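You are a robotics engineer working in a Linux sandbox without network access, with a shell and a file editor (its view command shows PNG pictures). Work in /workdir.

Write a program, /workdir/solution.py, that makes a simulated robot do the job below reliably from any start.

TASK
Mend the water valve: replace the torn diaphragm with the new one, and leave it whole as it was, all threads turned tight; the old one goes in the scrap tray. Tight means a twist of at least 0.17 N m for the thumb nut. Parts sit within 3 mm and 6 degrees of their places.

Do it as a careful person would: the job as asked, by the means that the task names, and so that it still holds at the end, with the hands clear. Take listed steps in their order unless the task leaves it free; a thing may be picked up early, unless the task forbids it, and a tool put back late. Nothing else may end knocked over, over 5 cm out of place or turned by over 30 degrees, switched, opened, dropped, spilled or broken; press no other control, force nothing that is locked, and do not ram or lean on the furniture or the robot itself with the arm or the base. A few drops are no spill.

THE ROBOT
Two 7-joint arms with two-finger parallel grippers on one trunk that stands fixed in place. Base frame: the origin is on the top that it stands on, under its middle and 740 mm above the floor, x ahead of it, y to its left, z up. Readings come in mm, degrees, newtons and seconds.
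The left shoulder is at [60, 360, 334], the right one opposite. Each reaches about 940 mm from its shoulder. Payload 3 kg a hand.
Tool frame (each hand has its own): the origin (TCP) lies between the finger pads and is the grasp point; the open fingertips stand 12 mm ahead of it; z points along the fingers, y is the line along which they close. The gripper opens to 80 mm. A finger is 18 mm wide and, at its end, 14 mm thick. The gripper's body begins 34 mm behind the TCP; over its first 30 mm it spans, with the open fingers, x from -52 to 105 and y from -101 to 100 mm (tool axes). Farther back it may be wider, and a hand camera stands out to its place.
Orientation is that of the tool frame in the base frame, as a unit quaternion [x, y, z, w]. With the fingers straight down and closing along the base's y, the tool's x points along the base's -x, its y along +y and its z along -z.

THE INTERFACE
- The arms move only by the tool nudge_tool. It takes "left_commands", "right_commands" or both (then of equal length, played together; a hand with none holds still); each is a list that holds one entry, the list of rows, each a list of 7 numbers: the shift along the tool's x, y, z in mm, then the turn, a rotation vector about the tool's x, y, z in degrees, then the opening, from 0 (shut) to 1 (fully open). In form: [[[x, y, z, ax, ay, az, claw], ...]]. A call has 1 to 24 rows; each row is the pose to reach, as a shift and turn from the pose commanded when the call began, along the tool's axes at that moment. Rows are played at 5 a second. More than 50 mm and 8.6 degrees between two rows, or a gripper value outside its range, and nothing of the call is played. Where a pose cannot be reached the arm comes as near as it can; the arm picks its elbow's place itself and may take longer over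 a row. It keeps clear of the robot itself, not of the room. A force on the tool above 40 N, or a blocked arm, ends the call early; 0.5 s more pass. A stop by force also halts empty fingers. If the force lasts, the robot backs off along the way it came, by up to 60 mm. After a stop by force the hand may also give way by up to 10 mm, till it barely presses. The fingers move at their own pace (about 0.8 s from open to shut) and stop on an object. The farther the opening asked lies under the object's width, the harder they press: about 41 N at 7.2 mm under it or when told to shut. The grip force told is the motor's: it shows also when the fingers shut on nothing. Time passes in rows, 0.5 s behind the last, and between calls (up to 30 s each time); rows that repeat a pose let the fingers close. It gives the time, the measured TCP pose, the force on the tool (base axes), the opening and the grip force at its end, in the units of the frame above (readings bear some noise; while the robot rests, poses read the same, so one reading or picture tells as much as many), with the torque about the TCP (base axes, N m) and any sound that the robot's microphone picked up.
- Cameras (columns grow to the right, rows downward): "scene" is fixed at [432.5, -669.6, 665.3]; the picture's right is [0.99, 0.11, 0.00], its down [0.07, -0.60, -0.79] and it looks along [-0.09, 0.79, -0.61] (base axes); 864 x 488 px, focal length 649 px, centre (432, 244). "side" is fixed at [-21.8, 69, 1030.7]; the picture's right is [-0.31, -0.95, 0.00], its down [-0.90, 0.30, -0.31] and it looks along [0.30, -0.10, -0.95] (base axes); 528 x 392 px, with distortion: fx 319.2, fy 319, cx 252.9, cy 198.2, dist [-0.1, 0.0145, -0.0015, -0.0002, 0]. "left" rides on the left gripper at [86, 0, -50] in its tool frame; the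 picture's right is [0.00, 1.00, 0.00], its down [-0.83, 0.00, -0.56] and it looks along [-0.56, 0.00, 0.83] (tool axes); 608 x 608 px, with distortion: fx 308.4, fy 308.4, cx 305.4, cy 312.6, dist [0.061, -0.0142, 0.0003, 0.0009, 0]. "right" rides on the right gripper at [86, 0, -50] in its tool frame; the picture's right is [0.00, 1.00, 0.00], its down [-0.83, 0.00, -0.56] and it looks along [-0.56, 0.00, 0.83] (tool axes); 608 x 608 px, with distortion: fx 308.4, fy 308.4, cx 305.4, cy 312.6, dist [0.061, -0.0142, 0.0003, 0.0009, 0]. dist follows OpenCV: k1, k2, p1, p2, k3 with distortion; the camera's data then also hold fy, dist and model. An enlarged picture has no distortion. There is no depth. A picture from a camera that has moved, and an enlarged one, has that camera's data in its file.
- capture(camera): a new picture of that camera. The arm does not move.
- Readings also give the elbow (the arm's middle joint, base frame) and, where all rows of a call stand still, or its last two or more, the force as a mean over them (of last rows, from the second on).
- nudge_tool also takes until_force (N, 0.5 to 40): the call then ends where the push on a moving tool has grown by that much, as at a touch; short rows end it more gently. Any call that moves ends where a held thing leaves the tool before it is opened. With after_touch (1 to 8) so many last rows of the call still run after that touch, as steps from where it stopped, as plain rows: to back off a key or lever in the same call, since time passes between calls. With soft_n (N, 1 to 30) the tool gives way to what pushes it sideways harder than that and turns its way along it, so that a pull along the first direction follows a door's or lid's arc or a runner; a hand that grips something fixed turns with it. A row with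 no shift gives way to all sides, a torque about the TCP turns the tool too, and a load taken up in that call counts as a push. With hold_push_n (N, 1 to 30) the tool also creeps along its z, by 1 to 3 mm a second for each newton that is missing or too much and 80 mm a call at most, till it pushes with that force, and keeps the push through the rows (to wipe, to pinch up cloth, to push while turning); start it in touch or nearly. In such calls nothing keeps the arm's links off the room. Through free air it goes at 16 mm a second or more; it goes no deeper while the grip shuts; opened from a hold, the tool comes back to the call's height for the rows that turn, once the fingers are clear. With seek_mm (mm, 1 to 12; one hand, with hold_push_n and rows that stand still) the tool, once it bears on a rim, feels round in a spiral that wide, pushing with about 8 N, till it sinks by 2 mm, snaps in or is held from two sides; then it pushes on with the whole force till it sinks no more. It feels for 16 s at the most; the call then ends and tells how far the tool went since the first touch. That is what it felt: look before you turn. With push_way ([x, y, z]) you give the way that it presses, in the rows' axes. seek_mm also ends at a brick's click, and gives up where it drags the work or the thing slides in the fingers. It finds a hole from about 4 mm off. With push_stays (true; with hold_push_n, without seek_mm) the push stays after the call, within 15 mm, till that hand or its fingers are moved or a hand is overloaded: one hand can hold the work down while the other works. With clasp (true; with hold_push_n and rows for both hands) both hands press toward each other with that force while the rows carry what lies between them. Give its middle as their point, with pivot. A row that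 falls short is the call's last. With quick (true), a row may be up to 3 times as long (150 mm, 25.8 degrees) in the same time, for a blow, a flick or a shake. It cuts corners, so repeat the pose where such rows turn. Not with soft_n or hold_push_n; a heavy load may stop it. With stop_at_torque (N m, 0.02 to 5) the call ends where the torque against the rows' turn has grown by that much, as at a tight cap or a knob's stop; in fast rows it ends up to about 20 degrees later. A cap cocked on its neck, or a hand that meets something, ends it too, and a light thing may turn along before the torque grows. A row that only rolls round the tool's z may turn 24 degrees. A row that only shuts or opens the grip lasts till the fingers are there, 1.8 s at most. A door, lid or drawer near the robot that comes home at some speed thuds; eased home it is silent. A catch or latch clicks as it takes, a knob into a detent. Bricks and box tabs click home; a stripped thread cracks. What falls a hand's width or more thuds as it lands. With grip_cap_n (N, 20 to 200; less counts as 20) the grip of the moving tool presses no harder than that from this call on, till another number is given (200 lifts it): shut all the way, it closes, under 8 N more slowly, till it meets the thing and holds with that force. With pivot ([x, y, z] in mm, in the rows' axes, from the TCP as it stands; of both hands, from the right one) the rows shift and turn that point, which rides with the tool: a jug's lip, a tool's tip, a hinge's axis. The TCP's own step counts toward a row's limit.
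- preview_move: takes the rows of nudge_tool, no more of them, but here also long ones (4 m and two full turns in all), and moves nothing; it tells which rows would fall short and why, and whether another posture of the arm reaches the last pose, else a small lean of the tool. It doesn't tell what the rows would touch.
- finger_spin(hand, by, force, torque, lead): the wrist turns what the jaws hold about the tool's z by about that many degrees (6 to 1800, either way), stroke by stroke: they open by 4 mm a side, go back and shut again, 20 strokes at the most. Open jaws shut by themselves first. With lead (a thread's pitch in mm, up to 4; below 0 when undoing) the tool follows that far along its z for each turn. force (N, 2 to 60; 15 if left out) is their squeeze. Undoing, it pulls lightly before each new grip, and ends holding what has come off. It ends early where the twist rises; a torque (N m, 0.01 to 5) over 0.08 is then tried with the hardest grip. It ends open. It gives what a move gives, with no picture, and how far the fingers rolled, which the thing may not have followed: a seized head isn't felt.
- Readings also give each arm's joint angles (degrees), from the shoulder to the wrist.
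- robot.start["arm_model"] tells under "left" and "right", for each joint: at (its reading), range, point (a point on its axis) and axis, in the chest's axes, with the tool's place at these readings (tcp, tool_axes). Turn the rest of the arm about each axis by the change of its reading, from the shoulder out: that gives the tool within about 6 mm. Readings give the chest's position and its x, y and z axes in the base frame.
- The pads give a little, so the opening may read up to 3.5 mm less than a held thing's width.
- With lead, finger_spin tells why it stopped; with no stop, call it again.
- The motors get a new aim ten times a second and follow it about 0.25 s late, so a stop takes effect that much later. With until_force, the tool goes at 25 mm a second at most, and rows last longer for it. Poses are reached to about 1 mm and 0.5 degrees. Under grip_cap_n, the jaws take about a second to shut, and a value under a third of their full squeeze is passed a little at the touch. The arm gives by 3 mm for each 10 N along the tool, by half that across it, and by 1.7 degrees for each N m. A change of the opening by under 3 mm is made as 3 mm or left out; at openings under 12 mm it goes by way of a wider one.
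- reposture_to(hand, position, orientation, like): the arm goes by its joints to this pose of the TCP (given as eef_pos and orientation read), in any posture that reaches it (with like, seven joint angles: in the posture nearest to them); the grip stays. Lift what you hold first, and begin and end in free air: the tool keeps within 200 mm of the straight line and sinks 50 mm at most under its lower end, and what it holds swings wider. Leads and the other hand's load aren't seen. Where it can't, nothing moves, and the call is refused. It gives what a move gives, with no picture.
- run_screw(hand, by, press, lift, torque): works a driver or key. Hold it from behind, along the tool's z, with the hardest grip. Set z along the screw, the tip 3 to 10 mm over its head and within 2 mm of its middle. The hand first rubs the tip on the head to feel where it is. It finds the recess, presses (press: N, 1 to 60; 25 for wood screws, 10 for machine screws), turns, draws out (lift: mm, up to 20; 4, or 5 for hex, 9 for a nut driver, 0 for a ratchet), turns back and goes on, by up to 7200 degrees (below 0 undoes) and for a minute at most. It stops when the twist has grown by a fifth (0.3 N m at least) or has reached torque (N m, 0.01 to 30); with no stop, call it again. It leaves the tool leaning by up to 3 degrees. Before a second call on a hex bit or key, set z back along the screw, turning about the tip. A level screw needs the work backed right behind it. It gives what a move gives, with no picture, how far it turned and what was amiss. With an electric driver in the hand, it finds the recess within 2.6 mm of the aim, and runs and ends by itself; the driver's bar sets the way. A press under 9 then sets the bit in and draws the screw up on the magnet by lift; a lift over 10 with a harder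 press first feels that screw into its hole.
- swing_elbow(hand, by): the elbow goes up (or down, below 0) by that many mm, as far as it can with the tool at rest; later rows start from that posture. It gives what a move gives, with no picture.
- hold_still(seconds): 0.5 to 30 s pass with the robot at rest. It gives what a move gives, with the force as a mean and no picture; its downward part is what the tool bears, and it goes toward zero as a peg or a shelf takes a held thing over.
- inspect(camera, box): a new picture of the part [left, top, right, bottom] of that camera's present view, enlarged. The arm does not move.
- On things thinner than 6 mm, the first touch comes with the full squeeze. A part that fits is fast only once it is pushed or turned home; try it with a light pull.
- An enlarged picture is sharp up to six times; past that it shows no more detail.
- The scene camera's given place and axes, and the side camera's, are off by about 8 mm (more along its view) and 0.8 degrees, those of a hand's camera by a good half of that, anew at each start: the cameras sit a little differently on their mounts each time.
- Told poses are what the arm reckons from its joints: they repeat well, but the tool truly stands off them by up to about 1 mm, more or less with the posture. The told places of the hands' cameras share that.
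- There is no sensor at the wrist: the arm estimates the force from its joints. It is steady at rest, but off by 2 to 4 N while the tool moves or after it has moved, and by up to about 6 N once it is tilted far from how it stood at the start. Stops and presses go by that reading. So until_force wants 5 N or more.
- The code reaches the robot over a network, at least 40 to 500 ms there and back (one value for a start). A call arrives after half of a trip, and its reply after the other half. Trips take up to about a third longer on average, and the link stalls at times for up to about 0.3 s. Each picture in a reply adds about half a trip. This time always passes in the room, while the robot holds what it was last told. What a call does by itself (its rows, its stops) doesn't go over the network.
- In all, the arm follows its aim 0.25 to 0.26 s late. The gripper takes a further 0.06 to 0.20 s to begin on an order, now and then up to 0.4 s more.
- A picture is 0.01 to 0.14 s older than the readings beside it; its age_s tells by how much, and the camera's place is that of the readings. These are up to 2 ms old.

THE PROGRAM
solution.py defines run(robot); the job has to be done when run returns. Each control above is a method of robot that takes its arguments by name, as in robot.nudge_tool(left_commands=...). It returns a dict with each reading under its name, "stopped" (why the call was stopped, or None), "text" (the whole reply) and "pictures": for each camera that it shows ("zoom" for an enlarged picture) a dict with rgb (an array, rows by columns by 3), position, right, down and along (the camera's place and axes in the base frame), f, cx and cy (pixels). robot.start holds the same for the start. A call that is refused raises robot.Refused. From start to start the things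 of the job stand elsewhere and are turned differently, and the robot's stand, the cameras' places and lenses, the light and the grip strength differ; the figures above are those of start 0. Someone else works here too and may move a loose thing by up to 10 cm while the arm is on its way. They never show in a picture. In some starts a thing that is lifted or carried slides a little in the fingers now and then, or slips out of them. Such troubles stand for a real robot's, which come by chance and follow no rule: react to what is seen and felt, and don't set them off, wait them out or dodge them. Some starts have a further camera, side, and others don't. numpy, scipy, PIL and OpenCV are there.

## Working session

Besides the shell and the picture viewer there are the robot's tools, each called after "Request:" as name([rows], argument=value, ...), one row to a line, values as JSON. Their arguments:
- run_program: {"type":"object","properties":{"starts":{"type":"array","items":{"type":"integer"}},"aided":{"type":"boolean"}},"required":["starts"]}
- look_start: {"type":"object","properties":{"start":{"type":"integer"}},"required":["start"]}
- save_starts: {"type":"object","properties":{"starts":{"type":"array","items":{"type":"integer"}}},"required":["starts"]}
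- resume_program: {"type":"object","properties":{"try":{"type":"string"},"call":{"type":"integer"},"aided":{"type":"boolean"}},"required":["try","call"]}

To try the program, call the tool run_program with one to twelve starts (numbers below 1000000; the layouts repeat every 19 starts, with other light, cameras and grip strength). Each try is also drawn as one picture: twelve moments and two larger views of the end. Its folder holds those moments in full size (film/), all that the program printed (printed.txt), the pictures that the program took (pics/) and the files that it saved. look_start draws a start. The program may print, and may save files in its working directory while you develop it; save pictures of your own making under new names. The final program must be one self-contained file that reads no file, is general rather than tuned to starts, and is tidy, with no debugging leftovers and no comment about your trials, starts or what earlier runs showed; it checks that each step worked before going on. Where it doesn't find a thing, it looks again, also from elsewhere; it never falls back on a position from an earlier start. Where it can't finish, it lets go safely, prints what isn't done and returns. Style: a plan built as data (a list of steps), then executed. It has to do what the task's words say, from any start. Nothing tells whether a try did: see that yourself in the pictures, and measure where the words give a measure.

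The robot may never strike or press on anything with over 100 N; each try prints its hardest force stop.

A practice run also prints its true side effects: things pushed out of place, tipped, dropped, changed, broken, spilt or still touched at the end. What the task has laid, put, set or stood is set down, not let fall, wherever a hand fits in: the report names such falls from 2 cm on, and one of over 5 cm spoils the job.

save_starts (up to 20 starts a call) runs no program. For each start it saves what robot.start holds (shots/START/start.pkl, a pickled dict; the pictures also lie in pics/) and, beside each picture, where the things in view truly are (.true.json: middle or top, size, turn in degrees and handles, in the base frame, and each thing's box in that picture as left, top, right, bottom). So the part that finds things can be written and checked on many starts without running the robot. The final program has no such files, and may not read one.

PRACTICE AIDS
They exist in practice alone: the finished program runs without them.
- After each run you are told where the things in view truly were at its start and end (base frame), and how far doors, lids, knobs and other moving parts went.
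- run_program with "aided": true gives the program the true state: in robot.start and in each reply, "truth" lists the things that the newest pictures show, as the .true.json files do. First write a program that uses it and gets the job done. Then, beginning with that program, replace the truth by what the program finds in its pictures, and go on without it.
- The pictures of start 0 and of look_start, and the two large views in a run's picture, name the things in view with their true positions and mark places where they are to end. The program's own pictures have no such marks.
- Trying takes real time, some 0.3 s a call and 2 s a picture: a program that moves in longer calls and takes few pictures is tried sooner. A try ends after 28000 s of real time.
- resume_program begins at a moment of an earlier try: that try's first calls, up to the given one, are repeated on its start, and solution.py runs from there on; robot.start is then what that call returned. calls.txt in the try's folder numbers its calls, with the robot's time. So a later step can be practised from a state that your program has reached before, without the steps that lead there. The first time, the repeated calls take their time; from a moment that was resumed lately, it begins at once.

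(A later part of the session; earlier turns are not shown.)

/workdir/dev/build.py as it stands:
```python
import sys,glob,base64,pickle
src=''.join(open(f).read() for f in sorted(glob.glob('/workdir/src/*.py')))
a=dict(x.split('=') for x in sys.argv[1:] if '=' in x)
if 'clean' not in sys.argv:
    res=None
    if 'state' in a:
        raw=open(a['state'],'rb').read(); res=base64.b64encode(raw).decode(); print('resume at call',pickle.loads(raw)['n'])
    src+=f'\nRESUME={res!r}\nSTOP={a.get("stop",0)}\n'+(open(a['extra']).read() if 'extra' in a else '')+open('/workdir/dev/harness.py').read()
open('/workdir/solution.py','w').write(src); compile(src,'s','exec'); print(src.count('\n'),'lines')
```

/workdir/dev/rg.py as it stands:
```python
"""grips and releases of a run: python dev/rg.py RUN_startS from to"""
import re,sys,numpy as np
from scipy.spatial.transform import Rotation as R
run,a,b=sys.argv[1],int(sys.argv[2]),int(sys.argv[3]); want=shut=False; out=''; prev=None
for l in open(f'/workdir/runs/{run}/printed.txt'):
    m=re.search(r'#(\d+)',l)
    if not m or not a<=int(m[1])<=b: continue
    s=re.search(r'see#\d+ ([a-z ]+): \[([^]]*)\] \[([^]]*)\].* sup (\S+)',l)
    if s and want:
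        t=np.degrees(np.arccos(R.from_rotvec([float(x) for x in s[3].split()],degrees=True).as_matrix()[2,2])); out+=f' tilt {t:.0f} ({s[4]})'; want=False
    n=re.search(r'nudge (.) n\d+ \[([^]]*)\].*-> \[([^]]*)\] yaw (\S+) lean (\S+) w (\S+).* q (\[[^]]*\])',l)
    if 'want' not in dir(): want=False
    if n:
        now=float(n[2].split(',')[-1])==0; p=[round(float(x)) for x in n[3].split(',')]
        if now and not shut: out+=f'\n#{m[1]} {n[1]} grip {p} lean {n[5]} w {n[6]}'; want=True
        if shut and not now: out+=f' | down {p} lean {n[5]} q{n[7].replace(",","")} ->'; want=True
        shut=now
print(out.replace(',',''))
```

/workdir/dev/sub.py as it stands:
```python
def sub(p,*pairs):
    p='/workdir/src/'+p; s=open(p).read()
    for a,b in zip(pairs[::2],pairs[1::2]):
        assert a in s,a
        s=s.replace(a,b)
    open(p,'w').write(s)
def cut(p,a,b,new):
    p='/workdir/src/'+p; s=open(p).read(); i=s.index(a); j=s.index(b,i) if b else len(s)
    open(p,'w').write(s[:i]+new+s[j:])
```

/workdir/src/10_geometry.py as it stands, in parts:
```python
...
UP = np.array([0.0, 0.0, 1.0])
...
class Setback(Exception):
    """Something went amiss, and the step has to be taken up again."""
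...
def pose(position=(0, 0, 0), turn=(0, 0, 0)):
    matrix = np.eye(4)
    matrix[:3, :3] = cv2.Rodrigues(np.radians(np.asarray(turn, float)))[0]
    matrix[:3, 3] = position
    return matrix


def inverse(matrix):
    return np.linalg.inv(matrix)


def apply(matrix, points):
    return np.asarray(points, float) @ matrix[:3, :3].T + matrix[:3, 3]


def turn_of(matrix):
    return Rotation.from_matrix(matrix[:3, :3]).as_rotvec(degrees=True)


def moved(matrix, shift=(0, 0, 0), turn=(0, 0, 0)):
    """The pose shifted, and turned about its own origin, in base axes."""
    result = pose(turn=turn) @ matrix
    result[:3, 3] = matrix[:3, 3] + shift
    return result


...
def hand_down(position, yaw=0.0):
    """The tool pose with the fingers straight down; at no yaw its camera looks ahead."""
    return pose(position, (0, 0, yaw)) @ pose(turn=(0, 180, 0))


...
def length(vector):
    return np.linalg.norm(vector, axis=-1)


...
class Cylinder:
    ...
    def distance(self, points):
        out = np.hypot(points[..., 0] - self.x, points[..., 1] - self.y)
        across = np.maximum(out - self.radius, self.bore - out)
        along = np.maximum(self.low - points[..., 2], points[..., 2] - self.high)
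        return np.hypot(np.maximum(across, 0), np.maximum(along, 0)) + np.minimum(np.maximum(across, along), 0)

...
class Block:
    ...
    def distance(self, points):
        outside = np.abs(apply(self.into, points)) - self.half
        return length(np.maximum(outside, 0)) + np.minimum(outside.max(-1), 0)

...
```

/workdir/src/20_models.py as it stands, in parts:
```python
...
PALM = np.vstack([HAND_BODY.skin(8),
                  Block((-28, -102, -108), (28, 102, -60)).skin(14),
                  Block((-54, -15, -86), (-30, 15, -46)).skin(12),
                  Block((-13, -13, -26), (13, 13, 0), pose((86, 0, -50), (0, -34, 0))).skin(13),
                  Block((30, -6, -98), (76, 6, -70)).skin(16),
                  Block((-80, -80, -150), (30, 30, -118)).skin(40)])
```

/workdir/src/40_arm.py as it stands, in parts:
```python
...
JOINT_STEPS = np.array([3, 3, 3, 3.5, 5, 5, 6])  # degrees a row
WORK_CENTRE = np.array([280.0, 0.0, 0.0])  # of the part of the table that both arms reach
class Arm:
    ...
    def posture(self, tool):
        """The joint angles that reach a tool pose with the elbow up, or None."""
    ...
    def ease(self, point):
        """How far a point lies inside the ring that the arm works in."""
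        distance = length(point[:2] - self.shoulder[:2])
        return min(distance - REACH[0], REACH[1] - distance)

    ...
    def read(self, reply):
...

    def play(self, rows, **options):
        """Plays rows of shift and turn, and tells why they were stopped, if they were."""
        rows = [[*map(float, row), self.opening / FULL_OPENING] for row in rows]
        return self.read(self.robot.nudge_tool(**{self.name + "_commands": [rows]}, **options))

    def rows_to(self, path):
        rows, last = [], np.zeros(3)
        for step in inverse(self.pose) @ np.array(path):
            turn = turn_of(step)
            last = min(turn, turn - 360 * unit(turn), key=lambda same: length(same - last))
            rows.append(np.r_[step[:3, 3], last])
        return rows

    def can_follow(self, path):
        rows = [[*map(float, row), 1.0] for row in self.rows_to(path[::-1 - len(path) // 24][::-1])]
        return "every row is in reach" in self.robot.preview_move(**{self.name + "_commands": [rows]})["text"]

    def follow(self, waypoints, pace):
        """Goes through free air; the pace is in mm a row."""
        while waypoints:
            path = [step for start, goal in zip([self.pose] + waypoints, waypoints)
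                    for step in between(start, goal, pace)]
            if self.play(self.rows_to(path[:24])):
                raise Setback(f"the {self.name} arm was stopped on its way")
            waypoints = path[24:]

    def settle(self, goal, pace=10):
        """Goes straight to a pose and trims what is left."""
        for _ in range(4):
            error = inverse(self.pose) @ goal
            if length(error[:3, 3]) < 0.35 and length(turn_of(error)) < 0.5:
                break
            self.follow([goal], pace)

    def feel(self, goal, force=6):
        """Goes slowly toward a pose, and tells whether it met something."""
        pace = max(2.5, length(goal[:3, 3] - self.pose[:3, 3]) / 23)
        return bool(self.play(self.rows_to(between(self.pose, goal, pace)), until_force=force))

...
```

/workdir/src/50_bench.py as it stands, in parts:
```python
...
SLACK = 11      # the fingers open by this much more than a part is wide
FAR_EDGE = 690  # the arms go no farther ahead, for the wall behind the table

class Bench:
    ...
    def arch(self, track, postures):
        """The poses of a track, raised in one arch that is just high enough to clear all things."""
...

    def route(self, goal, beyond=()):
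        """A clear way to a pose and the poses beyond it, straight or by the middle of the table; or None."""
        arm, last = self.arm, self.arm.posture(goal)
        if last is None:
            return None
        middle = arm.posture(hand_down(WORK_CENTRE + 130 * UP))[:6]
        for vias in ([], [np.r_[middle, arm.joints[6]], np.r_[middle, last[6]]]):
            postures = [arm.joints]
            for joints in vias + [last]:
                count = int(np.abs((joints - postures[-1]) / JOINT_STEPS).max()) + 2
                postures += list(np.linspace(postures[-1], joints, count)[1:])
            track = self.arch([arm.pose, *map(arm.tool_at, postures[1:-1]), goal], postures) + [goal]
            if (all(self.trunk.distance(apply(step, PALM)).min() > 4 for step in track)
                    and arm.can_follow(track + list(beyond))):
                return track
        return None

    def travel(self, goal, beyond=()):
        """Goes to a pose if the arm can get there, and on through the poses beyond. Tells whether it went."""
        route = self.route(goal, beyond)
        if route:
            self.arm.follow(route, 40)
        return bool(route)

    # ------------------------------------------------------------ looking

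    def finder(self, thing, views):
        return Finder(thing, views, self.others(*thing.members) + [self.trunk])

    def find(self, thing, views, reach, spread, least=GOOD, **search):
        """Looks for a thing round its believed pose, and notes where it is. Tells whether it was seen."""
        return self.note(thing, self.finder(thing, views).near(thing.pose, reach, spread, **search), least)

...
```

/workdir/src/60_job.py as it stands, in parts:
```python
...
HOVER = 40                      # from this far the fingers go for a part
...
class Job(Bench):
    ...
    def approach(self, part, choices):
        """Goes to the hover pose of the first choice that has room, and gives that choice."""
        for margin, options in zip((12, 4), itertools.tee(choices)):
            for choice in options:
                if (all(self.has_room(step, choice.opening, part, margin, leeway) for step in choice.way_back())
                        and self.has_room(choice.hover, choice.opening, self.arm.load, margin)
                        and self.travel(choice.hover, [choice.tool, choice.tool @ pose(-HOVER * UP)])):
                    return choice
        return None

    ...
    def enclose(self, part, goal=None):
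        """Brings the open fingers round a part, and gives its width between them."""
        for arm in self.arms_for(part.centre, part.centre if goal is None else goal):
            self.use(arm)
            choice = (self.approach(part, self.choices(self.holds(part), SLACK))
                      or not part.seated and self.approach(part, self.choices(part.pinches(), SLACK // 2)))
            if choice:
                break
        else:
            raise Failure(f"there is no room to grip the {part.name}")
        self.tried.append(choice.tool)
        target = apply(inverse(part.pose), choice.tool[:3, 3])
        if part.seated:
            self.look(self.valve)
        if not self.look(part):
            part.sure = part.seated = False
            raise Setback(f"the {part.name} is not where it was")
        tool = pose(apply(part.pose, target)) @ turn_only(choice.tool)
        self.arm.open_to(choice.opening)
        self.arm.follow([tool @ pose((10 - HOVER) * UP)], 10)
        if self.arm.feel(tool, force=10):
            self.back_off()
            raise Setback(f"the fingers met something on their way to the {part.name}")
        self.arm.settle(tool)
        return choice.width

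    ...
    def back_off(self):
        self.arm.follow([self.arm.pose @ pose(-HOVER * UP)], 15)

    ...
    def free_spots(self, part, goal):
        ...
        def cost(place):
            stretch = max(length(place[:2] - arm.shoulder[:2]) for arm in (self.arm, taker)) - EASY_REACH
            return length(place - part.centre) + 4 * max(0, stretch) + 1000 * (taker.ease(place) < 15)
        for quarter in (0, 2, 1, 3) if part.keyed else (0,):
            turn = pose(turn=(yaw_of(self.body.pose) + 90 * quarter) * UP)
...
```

```bash
cd /workdir && cp -r src dev/src_018b 2>/dev/null; cat > dev/e.py <<'E'
exec(open('/workdir/dev/sub.py').read())
sub('40_arm.py',
'''    def can_follow(self, path):
        rows = [[*map(float, row), 1.0] for row in self.rows_to(path[::-1 - len(path) // 24][::-1])]
''','''    def can_follow(self, track, beyond):
        """Whether the robot's preview passes a track, thinned out to fit one call, and the poses beyond it."""
        path = track[::-1 - len(track) // (24 - len(beyond))][::-1] + beyond
        rows = [[*map(float, row), 1.0] for row in self.rows_to(path)]
''',
'''        """Goes through free air; the pace is in mm a row."""
''','''        """Goes through free air, at a pace in mm a row. Tells whether the arm got to the end."""
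''',
'''            waypoints = path[24:]
''','''            if self.gap(path[:24][-1]) > 8:
                return False
            waypoints = path[24:]
        return True
''',
'''    def play(self, rows''','''    def gap(self, goal):
        return length(goal[:3, 3] - self.pose[:3, 3])

    def play(self, rows''',
'''            error = inverse(self.pose) @ goal
            if length(error[:3, 3]) < 0.35 and length(turn_of(error)) < 0.5:
''','''            if self.gap(goal) < 0.35 and length(turn_of(inverse(self.pose) @ goal)) < 0.5:
''',
'''        pace = max(2.5, length(goal[:3, 3] - self.pose[:3, 3]) / 23)
''','''        pace = max(2.5, self.gap(goal) / 23)
''')
cut('50_bench.py','    def route(','    # ------------------------------------------------------------ looking','''    def tracks(self, last):
        """Ways through the joint angles to a posture: straight, or by the middle of the table."""
        arm = self.arm
        middle = arm.posture(hand_down(WORK_CENTRE + 130 * UP))[:6]
        for first in (arm.joints, arm.posture(arm.pose)):
            if first is not None:
                for stops in ([first, last], [first, np.r_[middle, first[6]], np.r_[middle, last[6]], last]):
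                    legs = [np.linspace(start, end, int(np.abs((end - start) / JOINT_STEPS).max()) + 2)[1:]
                            for start, end in zip(stops, stops[1:])]
                    yield np.vstack([first, *legs])

    def route(self, goal, beyond=()):
        """A clear way to a pose from which the poses beyond are in reach, with room to spare; or None."""
        arm, last = self.arm, self.arm.posture(goal)
        if last is None:
            return None
        toward_trunk = SPARE * np.array([-1, -np.sign(arm.shoulder[1]), 0])
        beyond = [*beyond, *(moved(step, toward_trunk) for step in reversed([goal, *beyond]))]
        for postures in self.tracks(last):
            track = self.arch([arm.pose, *map(arm.tool_at, postures[1:-1]), goal], postures) + [goal]
            if all(self.trunk.distance(apply(step, PALM)).min() > 4 for step in track) and arm.can_follow(track, beyond):
                return track
        return None

    def travel(self, goal, beyond=()):
        """Goes to a pose if the arm can get there, and on to the poses beyond. Tells whether it went."""
        route = self.route(goal, beyond)
        return bool(route) and self.arm.follow(route, 40)

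''')
sub('50_bench.py','''FAR_EDGE = 690 ''','''SPARE = 4       # the arm must be able to go this much nearer to the mast and the other arm than planned
FAR_EDGE = 690 ''')
sub('60_job.py','''self.travel(choice.hover, [choice.tool, choice.tool @ pose(-HOVER * UP)])''','''self.travel(choice.hover, [choice.tool, choice.tool @ pose(-HOVER * UP), choice.tool])''',
'''        if self.arm.feel(tool, force=10):
            self.back_off()
            raise Setback(f"the fingers met something on their way to the {part.name}")
''','''        if self.arm.feel(tool, force=10) or self.arm.gap(tool) > 4:
            self.back_off()
            raise Setback(f"the fingers did not get to the {part.name}")
''')
E
python dev/e.py; (time python dev/mock.py 0 1 2 3 4 5 6 7 8 9) > /tmp/m1.txt 2>&1 & (python dev/mock.py 10 11 12 13 14 15 16 17 18) > /tmp/m2.txt 2>&1; wait; cat /tmp/m1.txt /tmp/m2.txt | grep -v mended | cut -c1-420
```

```text
0 rows 2518 calls 302 cpu 15 gap 109 first:r(230,-3)y180 first:r(328,-0)y178 secon:r(230,101)y180 secon:r(232,180)y139 cover:r(230,49)y180 cover:r(352,-96)y180 push :r(230,49)y180 push :r(328,156)y-0 torn :l(230,49)y180 torn :l(247,-142)y-175 new d:r(151,239)y135 LEAN7 new d:r(230,49)y180 LEAN7 push :r(328,156)y-0 push :r(230,49)y180 cover:r(352,-96)y180 cover:r(230,49)y180 first:r(328,0)y180 first:r(230,-3)y180 firs
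1 rows 2543 calls 302 cpu 13 gap 127 first:r(280,47)y180 first:r(280,-36)y146 secon:r(280,151)y180 secon:r(280,228)y121 cover:r(280,99)y180 cover:r(400,96)y180 push :r(280,99)y180 push :r(172,144)y-0 torn :l(280,99)y180 torn :l(220,-168)y-175 new d:r(113,212)y105 LEAN7 new d:r(280,99)y-180 LEAN7 push :r(172,144)y-0 push :r(280,99)y180 cover:r(400,96)y180 cover:r(280,99)y180 first:r(280,-36)y150 first:r(280,47)y180 fi
2 rows 2697 calls 313 cpu 14 gap 128 first:r(280,-3)y180 first:r(304,-84)y142 secon:r(280,101)y180 secon:r(280,180)y134 cover:r(280,49)y180 cover:r(400,48)y180 push :r(280,49)y180 push :r(172,96)y-0 torn :l(280,49)y180 torn :l(239,-185)y178 new d:r(233,245)y180 new d:r(280,49)y180 push :r(172,96)y-0 push :r(280,49)y-180 cover:r(400,48)y180 cover:r(280,49)y180 first:l(304,-84)y-30 first:l(280,-3)y180 first:l(280,-3)y1
3 rows 2550 calls 304 cpu 14 gap 82 first:r(280,47)y180 first:r(280,-36)y146 secon:r(280,151)y180 secon:r(292,228)y121 cover:r(280,99)y180 cover:r(160,132)y180 push :r(280,99)y180 push :r(388,0)y-0 torn :l(280,99)y180 torn :l(195,-171)y-173 new d:r(245,291)y180 new d:r(280,99)y180 push :r(388,-0)y-0 push :r(280,99)y180 cover:r(160,132)y180 cover:r(280,99)y180 first:r(280,-36)y150 first:r(280,47)y180 first:r(280,47)y1
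4 rows 2445 calls 299 cpu 13 gap 72 first:r(280,47)y-180 first:r(280,-36)y146 secon:r(280,151)y-180 secon:r(328,228)y-134 cover:r(280,99)y-180 cover:r(160,132)y180 push :r(280,99)y-180 push :r(352,-36)y180 torn :l(280,99)y-180 torn :l(168,-157)y-179 new d:r(289,294)y180 new d:r(280,99)y-180 push :r(352,-36)y180 push :r(280,99)y-180 cover:r(160,132)y180 cover:r(280,99)y-180 first:r(280,-36)y150 first:r(280,47)y180 fir
5 rows 2674 calls 304 cpu 16 gap 36 first:r(230,-3)y180 first:r(220,180)y133 secon:r(230,101)y180 secon:r(232,240)y4 cover:r(230,49)y180 cover:r(448,-180)y180 push :r(230,49)y180 push :r(412,-300)y-0 torn :l(230,49)y180 torn :l(321,-196)y-177 new d:r(135,194)y135 new d:r(230,49)y180 push :r(412,-300)y-0 push :r(230,49)y180 cover:r(448,-180)y180 cover:r(230,49)y180 first:r(220,180)y150 first:r(230,-3)y180 first:r(230,
6 rows 2507 calls 299 cpu 14 gap 184 first:l(280,-153)y180 first:l(280,-240)y-133 secon:l(280,-49)y180 secon:l(280,36)y-143 cover:l(280,-101)y180 cover:l(400,-96)y180 push :l(280,-101)y180 push :l(172,-144)y-0 torn :l(280,-101)y180 torn :l(347,-333)y-177 new d:l(377,75)y0 new d:l(280,-101)y180 push :l(172,-144)y-0 push :l(280,-101)y180 cover:l(400,-96)y180 cover:l(280,-101)y180 first:l(280,-240)y-30 first:l(280,-153)
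7 rows 2672 calls 314 cpu 14 gap 116 first:l(280,-103)y180 first:l(280,-180)y-131 secon:l(280,1)y180 secon:l(280,84)y-34 cover:l(280,-51)y180 cover:l(160,-84)y180 push :l(280,-51)y180 push :l(388,36)y-0 torn :l(280,-51)y180 torn :l(250,-309)y179 new d:r(375,160)y180 new d:r(280,-51)y180 push :l(388,36)y-0 push :l(280,-51)y180 cover:l(160,-84)y180 cover:l(280,-51)y180 first:l(280,-180)y-150 first:l(280,-103)y180 first
8 rows 2544 calls 303 cpu 13 gap 165 first:r(280,47)y180 first:r(280,-36)y146 secon:r(280,151)y180 secon:r(268,228)y121 cover:r(280,99)y180 cover:r(400,96)y180 push :r(280,99)y180 push :r(172,144)y-0 torn :l(280,99)y180 torn :l(182,-178)y-175 new d:r(327,279)y180 new d:r(280,99)y180 push :r(172,144)y-0 push :r(280,99)y180 cover:r(400,96)y180 cover:r(280,99)y180 first:r(280,-36)y150 first:r(280,47)y180 first:r(280,47)
9 rows 2828 calls 322 cpu 14 gap 95 first:l(280,-53)y180 first:l(280,-132)y-128 secon:r(280,51)y180 secon:r(280,132)y146 cover:r(280,-1)y180 cover:r(400,-120)y-180 push :r(280,-1)y180 push :r(352,132)y0 torn :l(280,-1)y180 torn :l(180,-189)y-172 new d:r(115,102)y0 LEAN14 new d:r(279,-1)y180 LEAN14 push :r(352,132)y-0 push :r(280,-1)y180 cover:r(400,-120)y180 cover:r(280,-1)y180 first:l(280,-132)y-150 first:l(280,-53)

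real	2m19.003s
user	2m17.661s
sys	0m0.397s
10 rows 2793 calls 321 cpu 14 gap 80 first:l(280,-53)y180 first:l(280,-132)y-38 secon:r(280,51)y180 secon:r(280,132)y146 cover:r(280,-1)y180 cover:r(160,24)y180 push :r(280,-1)y180 push :r(388,96)y-0 torn :l(280,-1)y180 torn :l(243,-272)y180 new d:r(71,139)y15 LEAN14 new d:r(279,-1)y180 LEAN14 push :r(388,96)y-0 push :r(280,-1)y180 cover:r(160,24)y180 cover:r(280,-1)y180 first:l(280,-132)y-150 first:l(280,-53)y180 fi
11 rows 2609 calls 310 cpu 14 gap 154 first:r(230,-3)y180 first:r(280,-84)y148 secon:r(230,101)y180 secon:r(232,180)y139 cover:r(230,49)y180 cover:r(340,48)y180 push :r(230,49)y180 push :r(328,168)y180 torn :l(230,49)y180 torn :l(257,-247)y179 new d:r(86,126)y15 LEAN14 new d:r(229,49)y180 LEAN14 push :r(328,168)y180 push :r(230,49)y180 cover:r(340,48)y180 cover:r(230,49)y180 first:l(280,-84)y180 first:l(230,-3)y180 f
12 rows 2595 calls 309 cpu 13 gap 95 first:l(280,-103)y180 first:l(280,-180)y-131 secon:l(280,1)y180 secon:l(280,84)y-35 cover:l(280,-51)y180 cover:l(160,-84)y180 push :l(280,-51)y180 push :l(388,24)y180 torn :l(280,-51)y180 torn :l(213,-289)y166 new d:r(304,180)y180 new d:r(280,-51)y180 push :l(388,24)y180 push :l(280,-51)y180 cover:l(160,-84)y180 cover:l(280,-51)y180 first:l(280,-180)y-150 first:l(280,-103)y180 fir
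13 rows 2593 calls 306 cpu 14 gap 99 first:l(280,-103)y180 first:l(280,-180)y-131 secon:l(280,1)y180 secon:l(280,84)y-35 cover:l(280,-51)y180 cover:l(172,-168)y180 push :l(280,-51)y180 push :l(388,48)y-0 torn :l(280,-51)y180 torn :l(324,-292)y178 new d:l(137,-42)y15 LEAN14 new d:l(279,-51)y180 LEAN14 push :l(388,48)y-0 push :l(280,-51)y180 cover:l(172,-168)y180 cover:l(280,-51)y180 first:l(280,-180)y-150 first:l(280,
14 rows 2734 calls 319 cpu 13 gap 114 first:l(280,-53)y180 first:l(280,-132)y-38 secon:r(280,51)y180 secon:r(280,132)y146 cover:r(280,-1)y180 cover:r(160,24)y180 push :r(280,-1)y180 push :r(388,72)y180 torn :l(280,-1)y180 torn :l(262,-253)y-172 new d:r(282,280)y180 new d:r(280,-1)y180 push :r(388,72)y180 push :r(280,-1)y180 cover:r(160,24)y180 cover:r(280,-1)y180 first:l(280,-132)y-150 first:l(280,-53)y180 first:l(28
15 rows 2736 calls 316 cpu 14 gap 112 first:l(280,-103)y180 first:l(184,-108)y4 secon:l(280,1)y180 secon:l(280,84)y-35 cover:l(280,-51)y180 cover:l(160,-0)y180 push :l(280,-51)y180 push :l(400,36)y-0 torn :l(280,-51)y180 torn :l(332,-261)y178 new d:l(359,115)y0 new d:l(280,-51)y180 push :l(400,36)y-0 push :l(280,-51)y180 cover:r(160,-0)y180 cover:r(280,-51)y180 first:l(184,-108)y0 first:l(280,-103)y180 first:l(280,-1
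16 rows 2730 calls 319 cpu 13 gap 134 first:l(280,-53)y180 first:l(280,-132)y-38 secon:r(280,51)y180 secon:r(376,48)y176 cover:r(280,-1)y180 cover:r(160,24)y180 push :r(280,-1)y180 push :r(388,-24)y180 torn :l(280,-1)y180 torn :l(378,-268)y179 new d:r(271,179)y180 new d:r(280,-1)y180 push :r(388,-24)y180 push :r(280,-1)y180 cover:r(160,24)y180 cover:r(280,-1)y180 first:l(280,-132)y-150 first:l(280,-53)y180 first:l(28
   !! unreachable left [260.48 -39.73  96.88] [ 39.51 147.45  -9.85]
17 rows 2517 calls 303 cpu 16 gap 47 first:l(280,-103)y180 first:l(280,-180)y-131 secon:l(280,1)y180 secon:l(280,84)y-35 cover:l(280,-51)y180 cover:l(160,-132)y180 push :l(280,-51)y180 push :l(220,-216)y180 torn :l(280,-51)y180 torn :l(376,-255)y-179 new d:l(107,-22)y-165 LEAN28 SLOW2 new d:l(277,-49)y-30 LEAN28 push :l(220,-216)y180 push :l(280,-51)y180 cover:l(160,-132)y180 cover:l(280,-51)y180 first:l(280,-180)y-1
18 rows 2806 calls 321 cpu 13 gap 60 first:l(280,-53)y180 first:l(280,-132)y-38 secon:r(280,51)y180 secon:r(280,132)y146 cover:r(280,-1)y180 cover:r(160,24)y-180 push :r(280,-1)y180 push :r(352,132)y-0 torn :l(280,-1)y180 torn :l(235,-288)y-174 new d:r(241,277)y180 new d:r(280,-1)y-180 push :r(352,132)y-0 push :r(280,-1)y180 cover:r(160,24)y180 cover:r(280,-1)y180 first:l(280,-132)y-150 first:l(280,-53)y180 first:l(2
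```

```bash
cd /workdir && cat runs/0*_start*/printed.txt | grep -E '^[a-z].*(is not where it was|slipped out)' | sed -E 's/.*: //' | sort | uniq -c | sort -rn; cat > dev/e.py <<'E'
exec(open('/workdir/dev/sub.py').read())
sub('60_job.py','''choice.tool @ pose(-HOVER * UP), choice.tool])''','''choice.tool @ pose(-HOVER * UP)])''',
'''            return length(place - part.centre) + 4 * max(0, stretch) + 1000 * (taker.ease(place) < 15)
''','''            cramp = 200 - self.trunk.distance(place)
            return length(place - part.centre) + 4 * max(0, stretch) + 2 * max(0, cramp) + 1000 * (taker.ease(place) < 15)
''')
E
python dev/e.py; (python dev/mock.py 0 1 2 3 4 5 6 7 8 9) > /tmp/m1.txt 2>&1 & (python dev/mock.py 10 11 12 13 14 15 16 17 18) > /tmp/m2.txt 2>&1; wait; cat /tmp/m1.txt /tmp/m2.txt | grep -v mended | awk '{print $1,$5,$7,$9,$11,$13,$15,$19}'
```

```text
     19 the first nut slipped out of the fingers
     11 the second nut slipped out of the fingers
     11 the cover slipped out of the fingers
      5 the torn diaphragm slipped out of the fingers
      5 the new diaphragm slipped out of the fingers
      4 the first nut is not where it was
      3 the push plate slipped out of the fingers
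      3 the push plate is not where it was
      2 the second nut is not where it was
      2 the cover is not where it was
      1 the new diaphragm is not where it was
0 302 14 109 first:r(328,-0)y178 secon:r(268,180)y124 cover:r(352,-96)y180 :r(328,156)y-0
1 300 13 127 first:r(280,-36)y146 secon:r(304,228)y121 cover:r(400,96)y180 :r(352,-36)y180
2 313 14 128 first:r(304,-84)y142 secon:r(280,180)y134 cover:r(400,48)y180 :r(376,-72)y-0
3 304 14 82 first:r(280,-36)y146 secon:r(304,228)y121 cover:r(376,-60)y180 :r(172,144)y-0
4 299 13 72 first:r(280,-36)y146 secon:r(328,228)y-134 cover:r(376,-48)y180 :r(292,-96)y180
5 305 15 36 first:r(220,180)y133 secon:r(268,240)y4 cover:r(448,-180)y-180 :r(412,-300)y-0
6 297 14 184 first:l(376,-156)y-178 secon:l(280,36)y-143 cover:l(400,-60)y180 :l(460,-144)y-0
7 314 14 116 first:l(280,-180)y-131 secon:l(280,84)y-34 cover:l(400,12)y180 :l(388,-156)y-0
8 300 13 165 first:r(280,-36)y146 secon:r(376,156)y-179 cover:r(400,60)y180 :r(340,-60)y180
9 322 15 95 first:l(280,-132)y-128 secon:r(280,132)y146 cover:r(400,-120)y-180 :r(352,132)y0
10 318 14 80 first:l(280,-132)y-38 secon:r(280,132)y146 cover:r(388,108)y180 :r(208,144)y180
11 310 14 154 first:r(280,-84)y148 secon:r(268,180)y124 cover:r(340,48)y180 :r(340,168)y180
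12 312 14 95 first:l(280,-180)y-131 secon:l(280,84)y-35 cover:l(388,36)y180 :l(352,-192)y-0
13 316 16 99 first:l(280,-180)y-131 secon:l(280,84)y-35 cover:l(352,120)y180 :l(376,-180)y-0
14 322 14 114 first:l(280,-132)y-38 secon:r(280,132)y146 cover:r(400,36)y180 :r(388,-108)y-0
15 305 14 112 first:l(376,-108)y-176 secon:l(280,84)y-35 cover:l(160,-144)y180 :l(400,36)y-0
16 319 14 134 first:l(280,-132)y-38 secon:r(376,48)y176 cover:r(400,-48)y180 :r(352,132)y180
!! -39.73 [ 147.45    
17 303 17 47 first:l(280,-180)y-131 secon:l(280,84)y-35 cover:l(160,-144)y180 :l(268,-252)y180
18 318 14 60 first:l(280,-132)y-38 secon:r(280,132)y146 cover:r(364,168)y-180 :r(208,144)y-180
```

```bash
cd /workdir && python dev/build.py && rm -rf dev/src_018b && cp -r src dev/src_019
```

```text
1750 lines
```

Request:
run_program(starts=[114,115,116,117,119,120,123,124,125,127,131,140], aided=false)

```text
start 114: the program ran to its end; ended at 925 s after 557 calls; force stops 0; side effects: none; picture: runs/019_start114/film.png
truly, at the start (base frame, mm): new diaphragm middle [151.0, 239.0, 8.0], turned 88.0 degrees; push plate middle [230.0, 49.0, 70.0], turned -90.0 degrees; valve cover middle [230.0, 49.0, 65.0], turned -90.0 degrees; thumb nut middle [230.0, 101.0, 67.0], turned -90.0 degrees; thumb nut middle [230.0, -3.0, 66.0], turned -90.0 degrees; cal scrap top [247.0, -142.0, 4.0], turned -85.0 degrees; leaflet middle [501.0, 68.0, 133.0], turned -79.0 degrees; scrap tray middle [247.0, -142.0, 11.0], turned -85.0 degrees
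truly, at the end (base frame, mm): new diaphragm middle [231.0, 49.0, 50.0], turned 118.0 degrees; push plate middle [230.0, 48.0, 70.0], turned -91.0 degrees; valve cover middle [230.0, 48.0, 65.0], turned -90.0 degrees; thumb nut middle [230.0, 101.0, 67.0], turned 60.0 degrees; thumb nut middle [230.0, -3.0, 66.0], turned -117.0 degrees; torn diaphragm middle [247.0, -142.0, 12.0], turned -85.0 degrees; cal scrap top [247.0, -142.0, 4.0], turned -85.0 degrees

start 115: the program ran to its end; ended at 1365 s after 761 calls; force stops 0; side effects: none; picture: runs/019_start115/film.png
truly, at the start (base frame, mm): new diaphragm middle [113.0, 212.0, 8.0], turned -49.0 degrees; push plate middle [280.0, 99.0, 70.0], turned -90.0 degrees; valve cover middle [280.0, 99.0, 65.0], turned -90.0 degrees; thumb nut middle [280.0, 151.0, 67.0], turned -90.0 degrees; thumb nut middle [280.0, 47.0, 66.0], turned -90.0 degrees; cal scrap top [220.0, -168.0, 4.0], turned -115.0 degrees; leaflet middle [589.0, 101.0, 133.0], turned -73.0 degrees; water valve body middle [280.0, 100.0, 35.0], turned -90.0 degrees
truly, at the end (base frame, mm): new diaphragm middle [280.0, 99.0, 50.0], turned 25.0 degrees; push plate middle [280.0, 98.0, 70.0], turned -90.0 degrees; valve cover middle [280.0, 99.0, 65.0], turned -90.0 degrees; thumb nut middle [281.0, 151.0, 67.0], turned -134.0 degrees; thumb nut middle [280.0, 47.0, 66.0], turned -4.0 degrees; torn diaphragm middle [221.0, -168.0, 12.0], turned -85.0 degrees; cal scrap top [220.0, -168.0, 4.0], turned -115.0 degrees

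start 116: the program ran to its end; ended at 1244 s after 584 calls; force stops 0; side effects: none; picture: runs/019_start116/film.png
truly, at the start (base frame, mm): new diaphragm middle [233.0, 245.0, 8.0], turned -116.0 degrees; push plate middle [280.0, 49.0, 70.0], turned -90.0 degrees; valve cover middle [280.0, 49.0, 65.0], turned -90.0 degrees; thumb nut middle [280.0, 101.0, 67.0], turned -90.0 degrees; thumb nut middle [280.0, -3.0, 66.0], turned -90.0 degrees; cal scrap top [239.0, -185.0, 4.0], turned -77.0 degrees; leaflet middle [592.0, -71.0, 133.0], turned -81.0 degrees; water valve body middle [280.0, 50.0, 35.0], turned -90.0 degrees
truly, at the end (base frame, mm): new diaphragm middle [281.0, 49.0, 50.0], turned -115.0 degrees; push plate middle [280.0, 48.0, 70.0], turned -90.0 degrees; valve cover middle [280.0, 49.0, 65.0], turned -90.0 degrees; thumb nut middle [280.0, 100.0, 67.0], turned -112.0 degrees; thumb nut middle [280.0, -3.0, 66.0], turned 86.0 degrees; torn diaphragm middle [239.0, -185.0, 12.0], turned -92.0 degrees; cal scrap top [239.0, -185.0, 4.0], turned -77.0 degrees

start 117: the program ran to its end; ended at 920 s after 517 calls; force stops 0; side effects: none; picture: runs/019_start117/film.png
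truly, at the start (base frame, mm): new diaphragm middle [245.0, 291.0, 8.0], turned -10.0 degrees; push plate middle [280.0, 99.0, 70.0], turned -90.0 degrees; valve cover middle [280.0, 99.0, 65.0], turned -90.0 degrees; thumb nut middle [280.0, 151.0, 67.0], turned -90.0 degrees; thumb nut middle [280.0, 47.0, 66.0], turned -90.0 degrees; cal scrap top [195.0, -171.0, 4.0], turned -128.0 degrees; leaflet middle [553.0, 19.0, 133.0], turned -75.0 degrees
truly, at the end (base frame, mm): new diaphragm middle [281.0, 100.0, 50.0], turned -12.0 degrees; push plate middle [280.0, 100.0, 70.0], turned -90.0 degrees; valve cover middle [281.0, 100.0, 65.0], turned -90.0 degrees; thumb nut middle [280.0, 153.0, 66.0], turned 52.0 degrees; thumb nut middle [280.0, 49.0, 67.0], turned -123.0 degrees; torn diaphragm middle [197.0, -172.0, 12.0], turned -97.0 degrees; cal scrap top [195.0, -172.0, 4.0], turned -128.0 degrees

start 119: the program ran to its end; ended at 1063 s after 528 calls; force stops 0; side effects: none; picture: runs/019_start119/film.png
truly, at the start (base frame, mm): new diaphragm middle [135.0, 194.0, 8.0], turned -103.0 degrees; push plate middle [230.0, 49.0, 70.0], turned -90.0 degrees; valve cover middle [230.0, 49.0, 65.0], turned -90.0 degrees; thumb nut middle [230.0, 101.0, 67.0], turned -90.0 degrees; thumb nut middle [230.0, -3.0, 66.0], turned -90.0 degrees; cal scrap top [321.0, -196.0, 4.0], turned -117.0 degrees; leaflet middle [406.0, 162.0, 133.0], turned -89.0 degrees; scrap tray middle [321.0, -196.0, 11.0], turned -117.0 degrees
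truly, at the end (base frame, mm): new diaphragm middle [230.0, 49.0, 50.0], turned -59.0 degrees; push plate middle [230.0, 48.0, 70.0], turned -90.0 degrees; valve cover middle [230.0, 49.0, 65.0], turned -91.0 degrees; thumb nut middle [230.0, 101.0, 67.0], turned -125.0 degrees; thumb nut middle [230.0, -3.0, 66.0], turned -116.0 degrees; torn diaphragm middle [322.0, -197.0, 12.0], turned -82.0 degrees; cal scrap top [322.0, -197.0, 4.0], turned -117.0 degrees

start 120: the program ran to its end; ended at 857 s after 486 calls; force stops 0; side effects: none; picture: runs/019_start120/film.png
truly, at the start (base frame, mm): new diaphragm middle [377.0, 75.0, 8.0], turned 13.0 degrees; push plate middle [280.0, -101.0, 70.0], turned -90.0 degrees; valve cover middle [280.0, -101.0, 65.0], turned -90.0 degrees; thumb nut middle [280.0, -49.0, 67.0], turned -90.0 degrees; thumb nut middle [280.0, -153.0, 66.0], turned -90.0 degrees; cal scrap top [346.0, -333.0, 4.0], turned -87.0 degrees; leaflet middle [627.0, -137.0, 133.0], turned -92.0 degrees; scrap tray middle [346.0, -333.0, 11.0], turned -87.0 degrees; water valve body middle [280.0, -100.0, 35.0], turned -90.0 degrees
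truly, at the end (base frame, mm): new diaphragm middle [280.0, -101.0, 50.0], turned -168.0 degrees; push plate middle [280.0, -102.0, 70.0], turned -90.0 degrees; valve cover middle [280.0, -102.0, 65.0], turned -90.0 degrees; thumb nut middle [280.0, -49.0, 67.0], turned 100.0 degrees; thumb nut middle [280.0, -153.0, 66.0], turned 75.0 degrees; torn diaphragm middle [347.0, -333.0, 12.0], turned -87.0 degrees; cal scrap top [347.0, -334.0, 4.0], turned -87.0 degrees

start 123: the program ran to its end; ended at 1152 s after 625 calls; force stops 0; side effects: none; picture: runs/019_start123/film.png
truly, at the start (base frame, mm): new diaphragm middle [114.0, 102.0, 8.0], turned 136.0 degrees; push plate middle [280.0, -1.0, 70.0], turned -90.0 degrees; valve cover middle [280.0, -1.0, 65.0], turned -90.0 degrees; thumb nut middle [280.0, 51.0, 67.0], turned -90.0 degrees; thumb nut middle [280.0, -53.0, 66.0], turned -90.0 degrees; cal scrap top [180.0, -189.0, 4.0], turned -112.0 degrees; leaflet middle [541.0, 8.0, 133.0], turned -77.0 degrees; water valve body middle [280.0, 0.0, 35.0], turned -90.0 degrees
truly, at the end (base frame, mm): new diaphragm middle [280.0, -2.0, 50.0], turned -44.0 degrees; push plate middle [281.0, -2.0, 70.0], turned -90.0 degrees; valve cover middle [281.0, -1.0, 65.0], turned -90.0 degrees; thumb nut middle [280.0, 51.0, 67.0], turned -113.0 degrees; thumb nut middle [280.0, -53.0, 66.0], turned 87.0 degrees; torn diaphragm middle [173.0, -188.0, 12.0], turned -78.0 degrees; cal scrap top [172.0, -188.0, 4.0], turned -107.0 degrees

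start 124: the program ran to its end; ended at 1113 s after 534 calls; force stops 0; side effects: none; picture: runs/019_start124/film.png
truly, at the start (base frame, mm): new diaphragm middle [70.0, 139.0, 8.0], turned 53.0 degrees; push plate middle [280.0, -1.0, 70.0], turned -90.0 degrees; valve cover middle [280.0, -1.0, 65.0], turned -90.0 degrees; thumb nut middle [280.0, 51.0, 67.0], turned -90.0 degrees; thumb nut middle [280.0, -53.0, 66.0], turned -90.0 degrees; cal scrap top [243.0, -272.0, 4.0], turned -105.0 degrees; leaflet middle [543.0, 30.0, 133.0], turned -107.0 degrees; water valve body middle [280.0, 0.0, 35.0], turned -90.0 degrees; scrap tray middle [243.0, -272.0, 11.0], turned -105.0 degrees
truly, at the end (base frame, mm): new diaphragm middle [280.0, -1.0, 50.0], turned -142.0 degrees; push plate middle [280.0, -1.0, 70.0], turned 97.0 degrees; valve cover middle [280.0, -2.0, 65.0], turned -91.0 degrees; thumb nut middle [280.0, 51.0, 67.0], turned -116.0 degrees; thumb nut middle [280.0, -53.0, 66.0], turned 92.0 degrees; torn diaphragm middle [243.0, -273.0, 12.0], turned -91.0 degrees; cal scrap top [243.0, -273.0, 4.0], turned -105.0 degrees

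start 125: the program ran to its end; ended at 1044 s after 553 calls; force stops 0; side effects: none; picture: runs/019_start125/film.png
truly, at the start (base frame, mm): new diaphragm middle [85.0, 126.0, 8.0], turned 40.0 degrees; valve cover middle [230.0, 49.0, 65.0], turned -90.0 degrees; thumb nut middle [230.0, 101.0, 67.0], turned -90.0 degrees; thumb nut middle [230.0, -3.0, 66.0], turned -90.0 degrees; cal scrap top [257.0, -247.0, 4.0], turned -61.0 degrees; leaflet middle [558.0, 6.0, 133.0], turned -82.0 degrees
truly, at the end (base frame, mm): new diaphragm middle [231.0, 49.0, 50.0], turned -156.0 degrees; push plate middle [231.0, 48.0, 70.0], turned -91.0 degrees; valve cover middle [231.0, 48.0, 65.0], turned -90.0 degrees; thumb nut middle [230.0, 101.0, 67.0], turned -125.0 degrees; thumb nut middle [230.0, -3.0, 66.0], turned -98.0 degrees; torn diaphragm middle [257.0, -247.0, 12.0], turned -90.0 degrees; cal scrap top [257.0, -247.0, 4.0], turned -61.0 degrees

start 127: the program ran to its end; ended at 1003 s after 558 calls; force stops 0; side effects: none; picture: runs/019_start127/film.png
truly, at the start (base frame, mm): new diaphragm middle [136.0, -42.0, 8.0], turned -135.0 degrees; valve cover middle [280.0, -51.0, 65.0], turned -90.0 degrees; thumb nut middle [280.0, 1.0, 67.0], turned -90.0 degrees; thumb nut middle [280.0, -103.0, 66.0], turned -90.0 degrees; cal scrap top [324.0, -292.0, 4.0], turned -62.0 degrees; leaflet middle [540.0, 50.0, 133.0], turned -94.0 degrees; scrap tray middle [324.0, -292.0, 11.0], turned -62.0 degrees; water valve body middle [280.0, -50.0, 35.0], turned -90.0 degrees
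truly, at the end (base frame, mm): new diaphragm middle [280.0, -51.0, 50.0], turned 30.0 degrees; push plate middle [281.0, -52.0, 70.0], turned 90.0 degrees; valve cover middle [280.0, -52.0, 65.0], turned -90.0 degrees; thumb nut middle [280.0, 1.0, 67.0], turned 97.0 degrees; thumb nut middle [280.0, -103.0, 66.0], turned 102.0 degrees; torn diaphragm middle [325.0, -293.0, 12.0], turned -91.0 degrees; cal scrap top [324.0, -292.0, 4.0], turned -62.0 degrees

start 131: the program ran to its end; ended at 948 s after 513 calls; force stops 0; side effects: none; picture: runs/019_start131/film.png
truly, at the start (base frame, mm): new diaphragm middle [103.0, -23.0, 8.0], turned 102.0 degrees; push plate middle [280.0, -51.0, 70.0], turned -90.0 degrees; valve cover middle [280.0, -51.0, 65.0], turned -90.0 degrees; thumb nut middle [280.0, 1.0, 67.0], turned -90.0 degrees; thumb nut middle [280.0, -103.0, 66.0], turned -90.0 degrees; cal scrap top [376.0, -255.0, 4.0], turned -74.0 degrees; leaflet middle [466.0, 61.0, 133.0], turned -86.0 degrees; scrap tray middle [376.0, -255.0, 11.0], turned -74.0 degrees; water valve body middle [280.0, -50.0, 35.0], turned -90.0 degrees
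truly, at the end (base frame, mm): new diaphragm middle [281.0, -52.0, 50.0], turned -122.0 degrees; push plate middle [281.0, -52.0, 70.0], turned -91.0 degrees; valve cover middle [281.0, -52.0, 65.0], turned -90.0 degrees; thumb nut middle [280.0, 0.0, 67.0], turned 156.0 degrees; thumb nut middle [280.0, -104.0, 66.0], turned 86.0 degrees; torn diaphragm middle [376.0, -255.0, 12.0], turned -90.0 degrees; cal scrap top [376.0, -256.0, 4.0], turned -74.0 degrees

start 140: the program ran to its end; ended at 1155 s after 516 calls; force stops 0; side effects: none; picture: runs/019_start140/film.png
truly, at the start (base frame, mm): new diaphragm middle [375.0, 160.0, 8.0], turned -87.0 degrees; push plate middle [280.0, -51.0, 70.0], turned -90.0 degrees; valve cover middle [280.0, -51.0, 65.0], turned -90.0 degrees; thumb nut middle [280.0, 1.0, 67.0], turned -90.0 degrees; thumb nut middle [280.0, -103.0, 66.0], turned -90.0 degrees; cal scrap top [250.0, -309.0, 4.0], turned -91.0 degrees; leaflet middle [563.0, -42.0, 133.0], turned -100.0 degrees; water valve body middle [280.0, -50.0, 35.0], turned -90.0 degrees
truly, at the end (base frame, mm): new diaphragm middle [279.0, -49.0, 50.0], turned -87.0 degrees; push plate middle [279.0, -49.0, 70.0], turned -90.0 degrees; valve cover middle [280.0, -49.0, 65.0], turned -90.0 degrees; thumb nut middle [280.0, 3.0, 66.0], turned 97.0 degrees; thumb nut middle [280.0, -101.0, 67.0], turned 99.0 degrees; torn diaphragm middle [252.0, -310.0, 12.0], turned -92.0 degrees; cal scrap top [251.0, -310.0, 4.0], turned -91.0 degrees
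```

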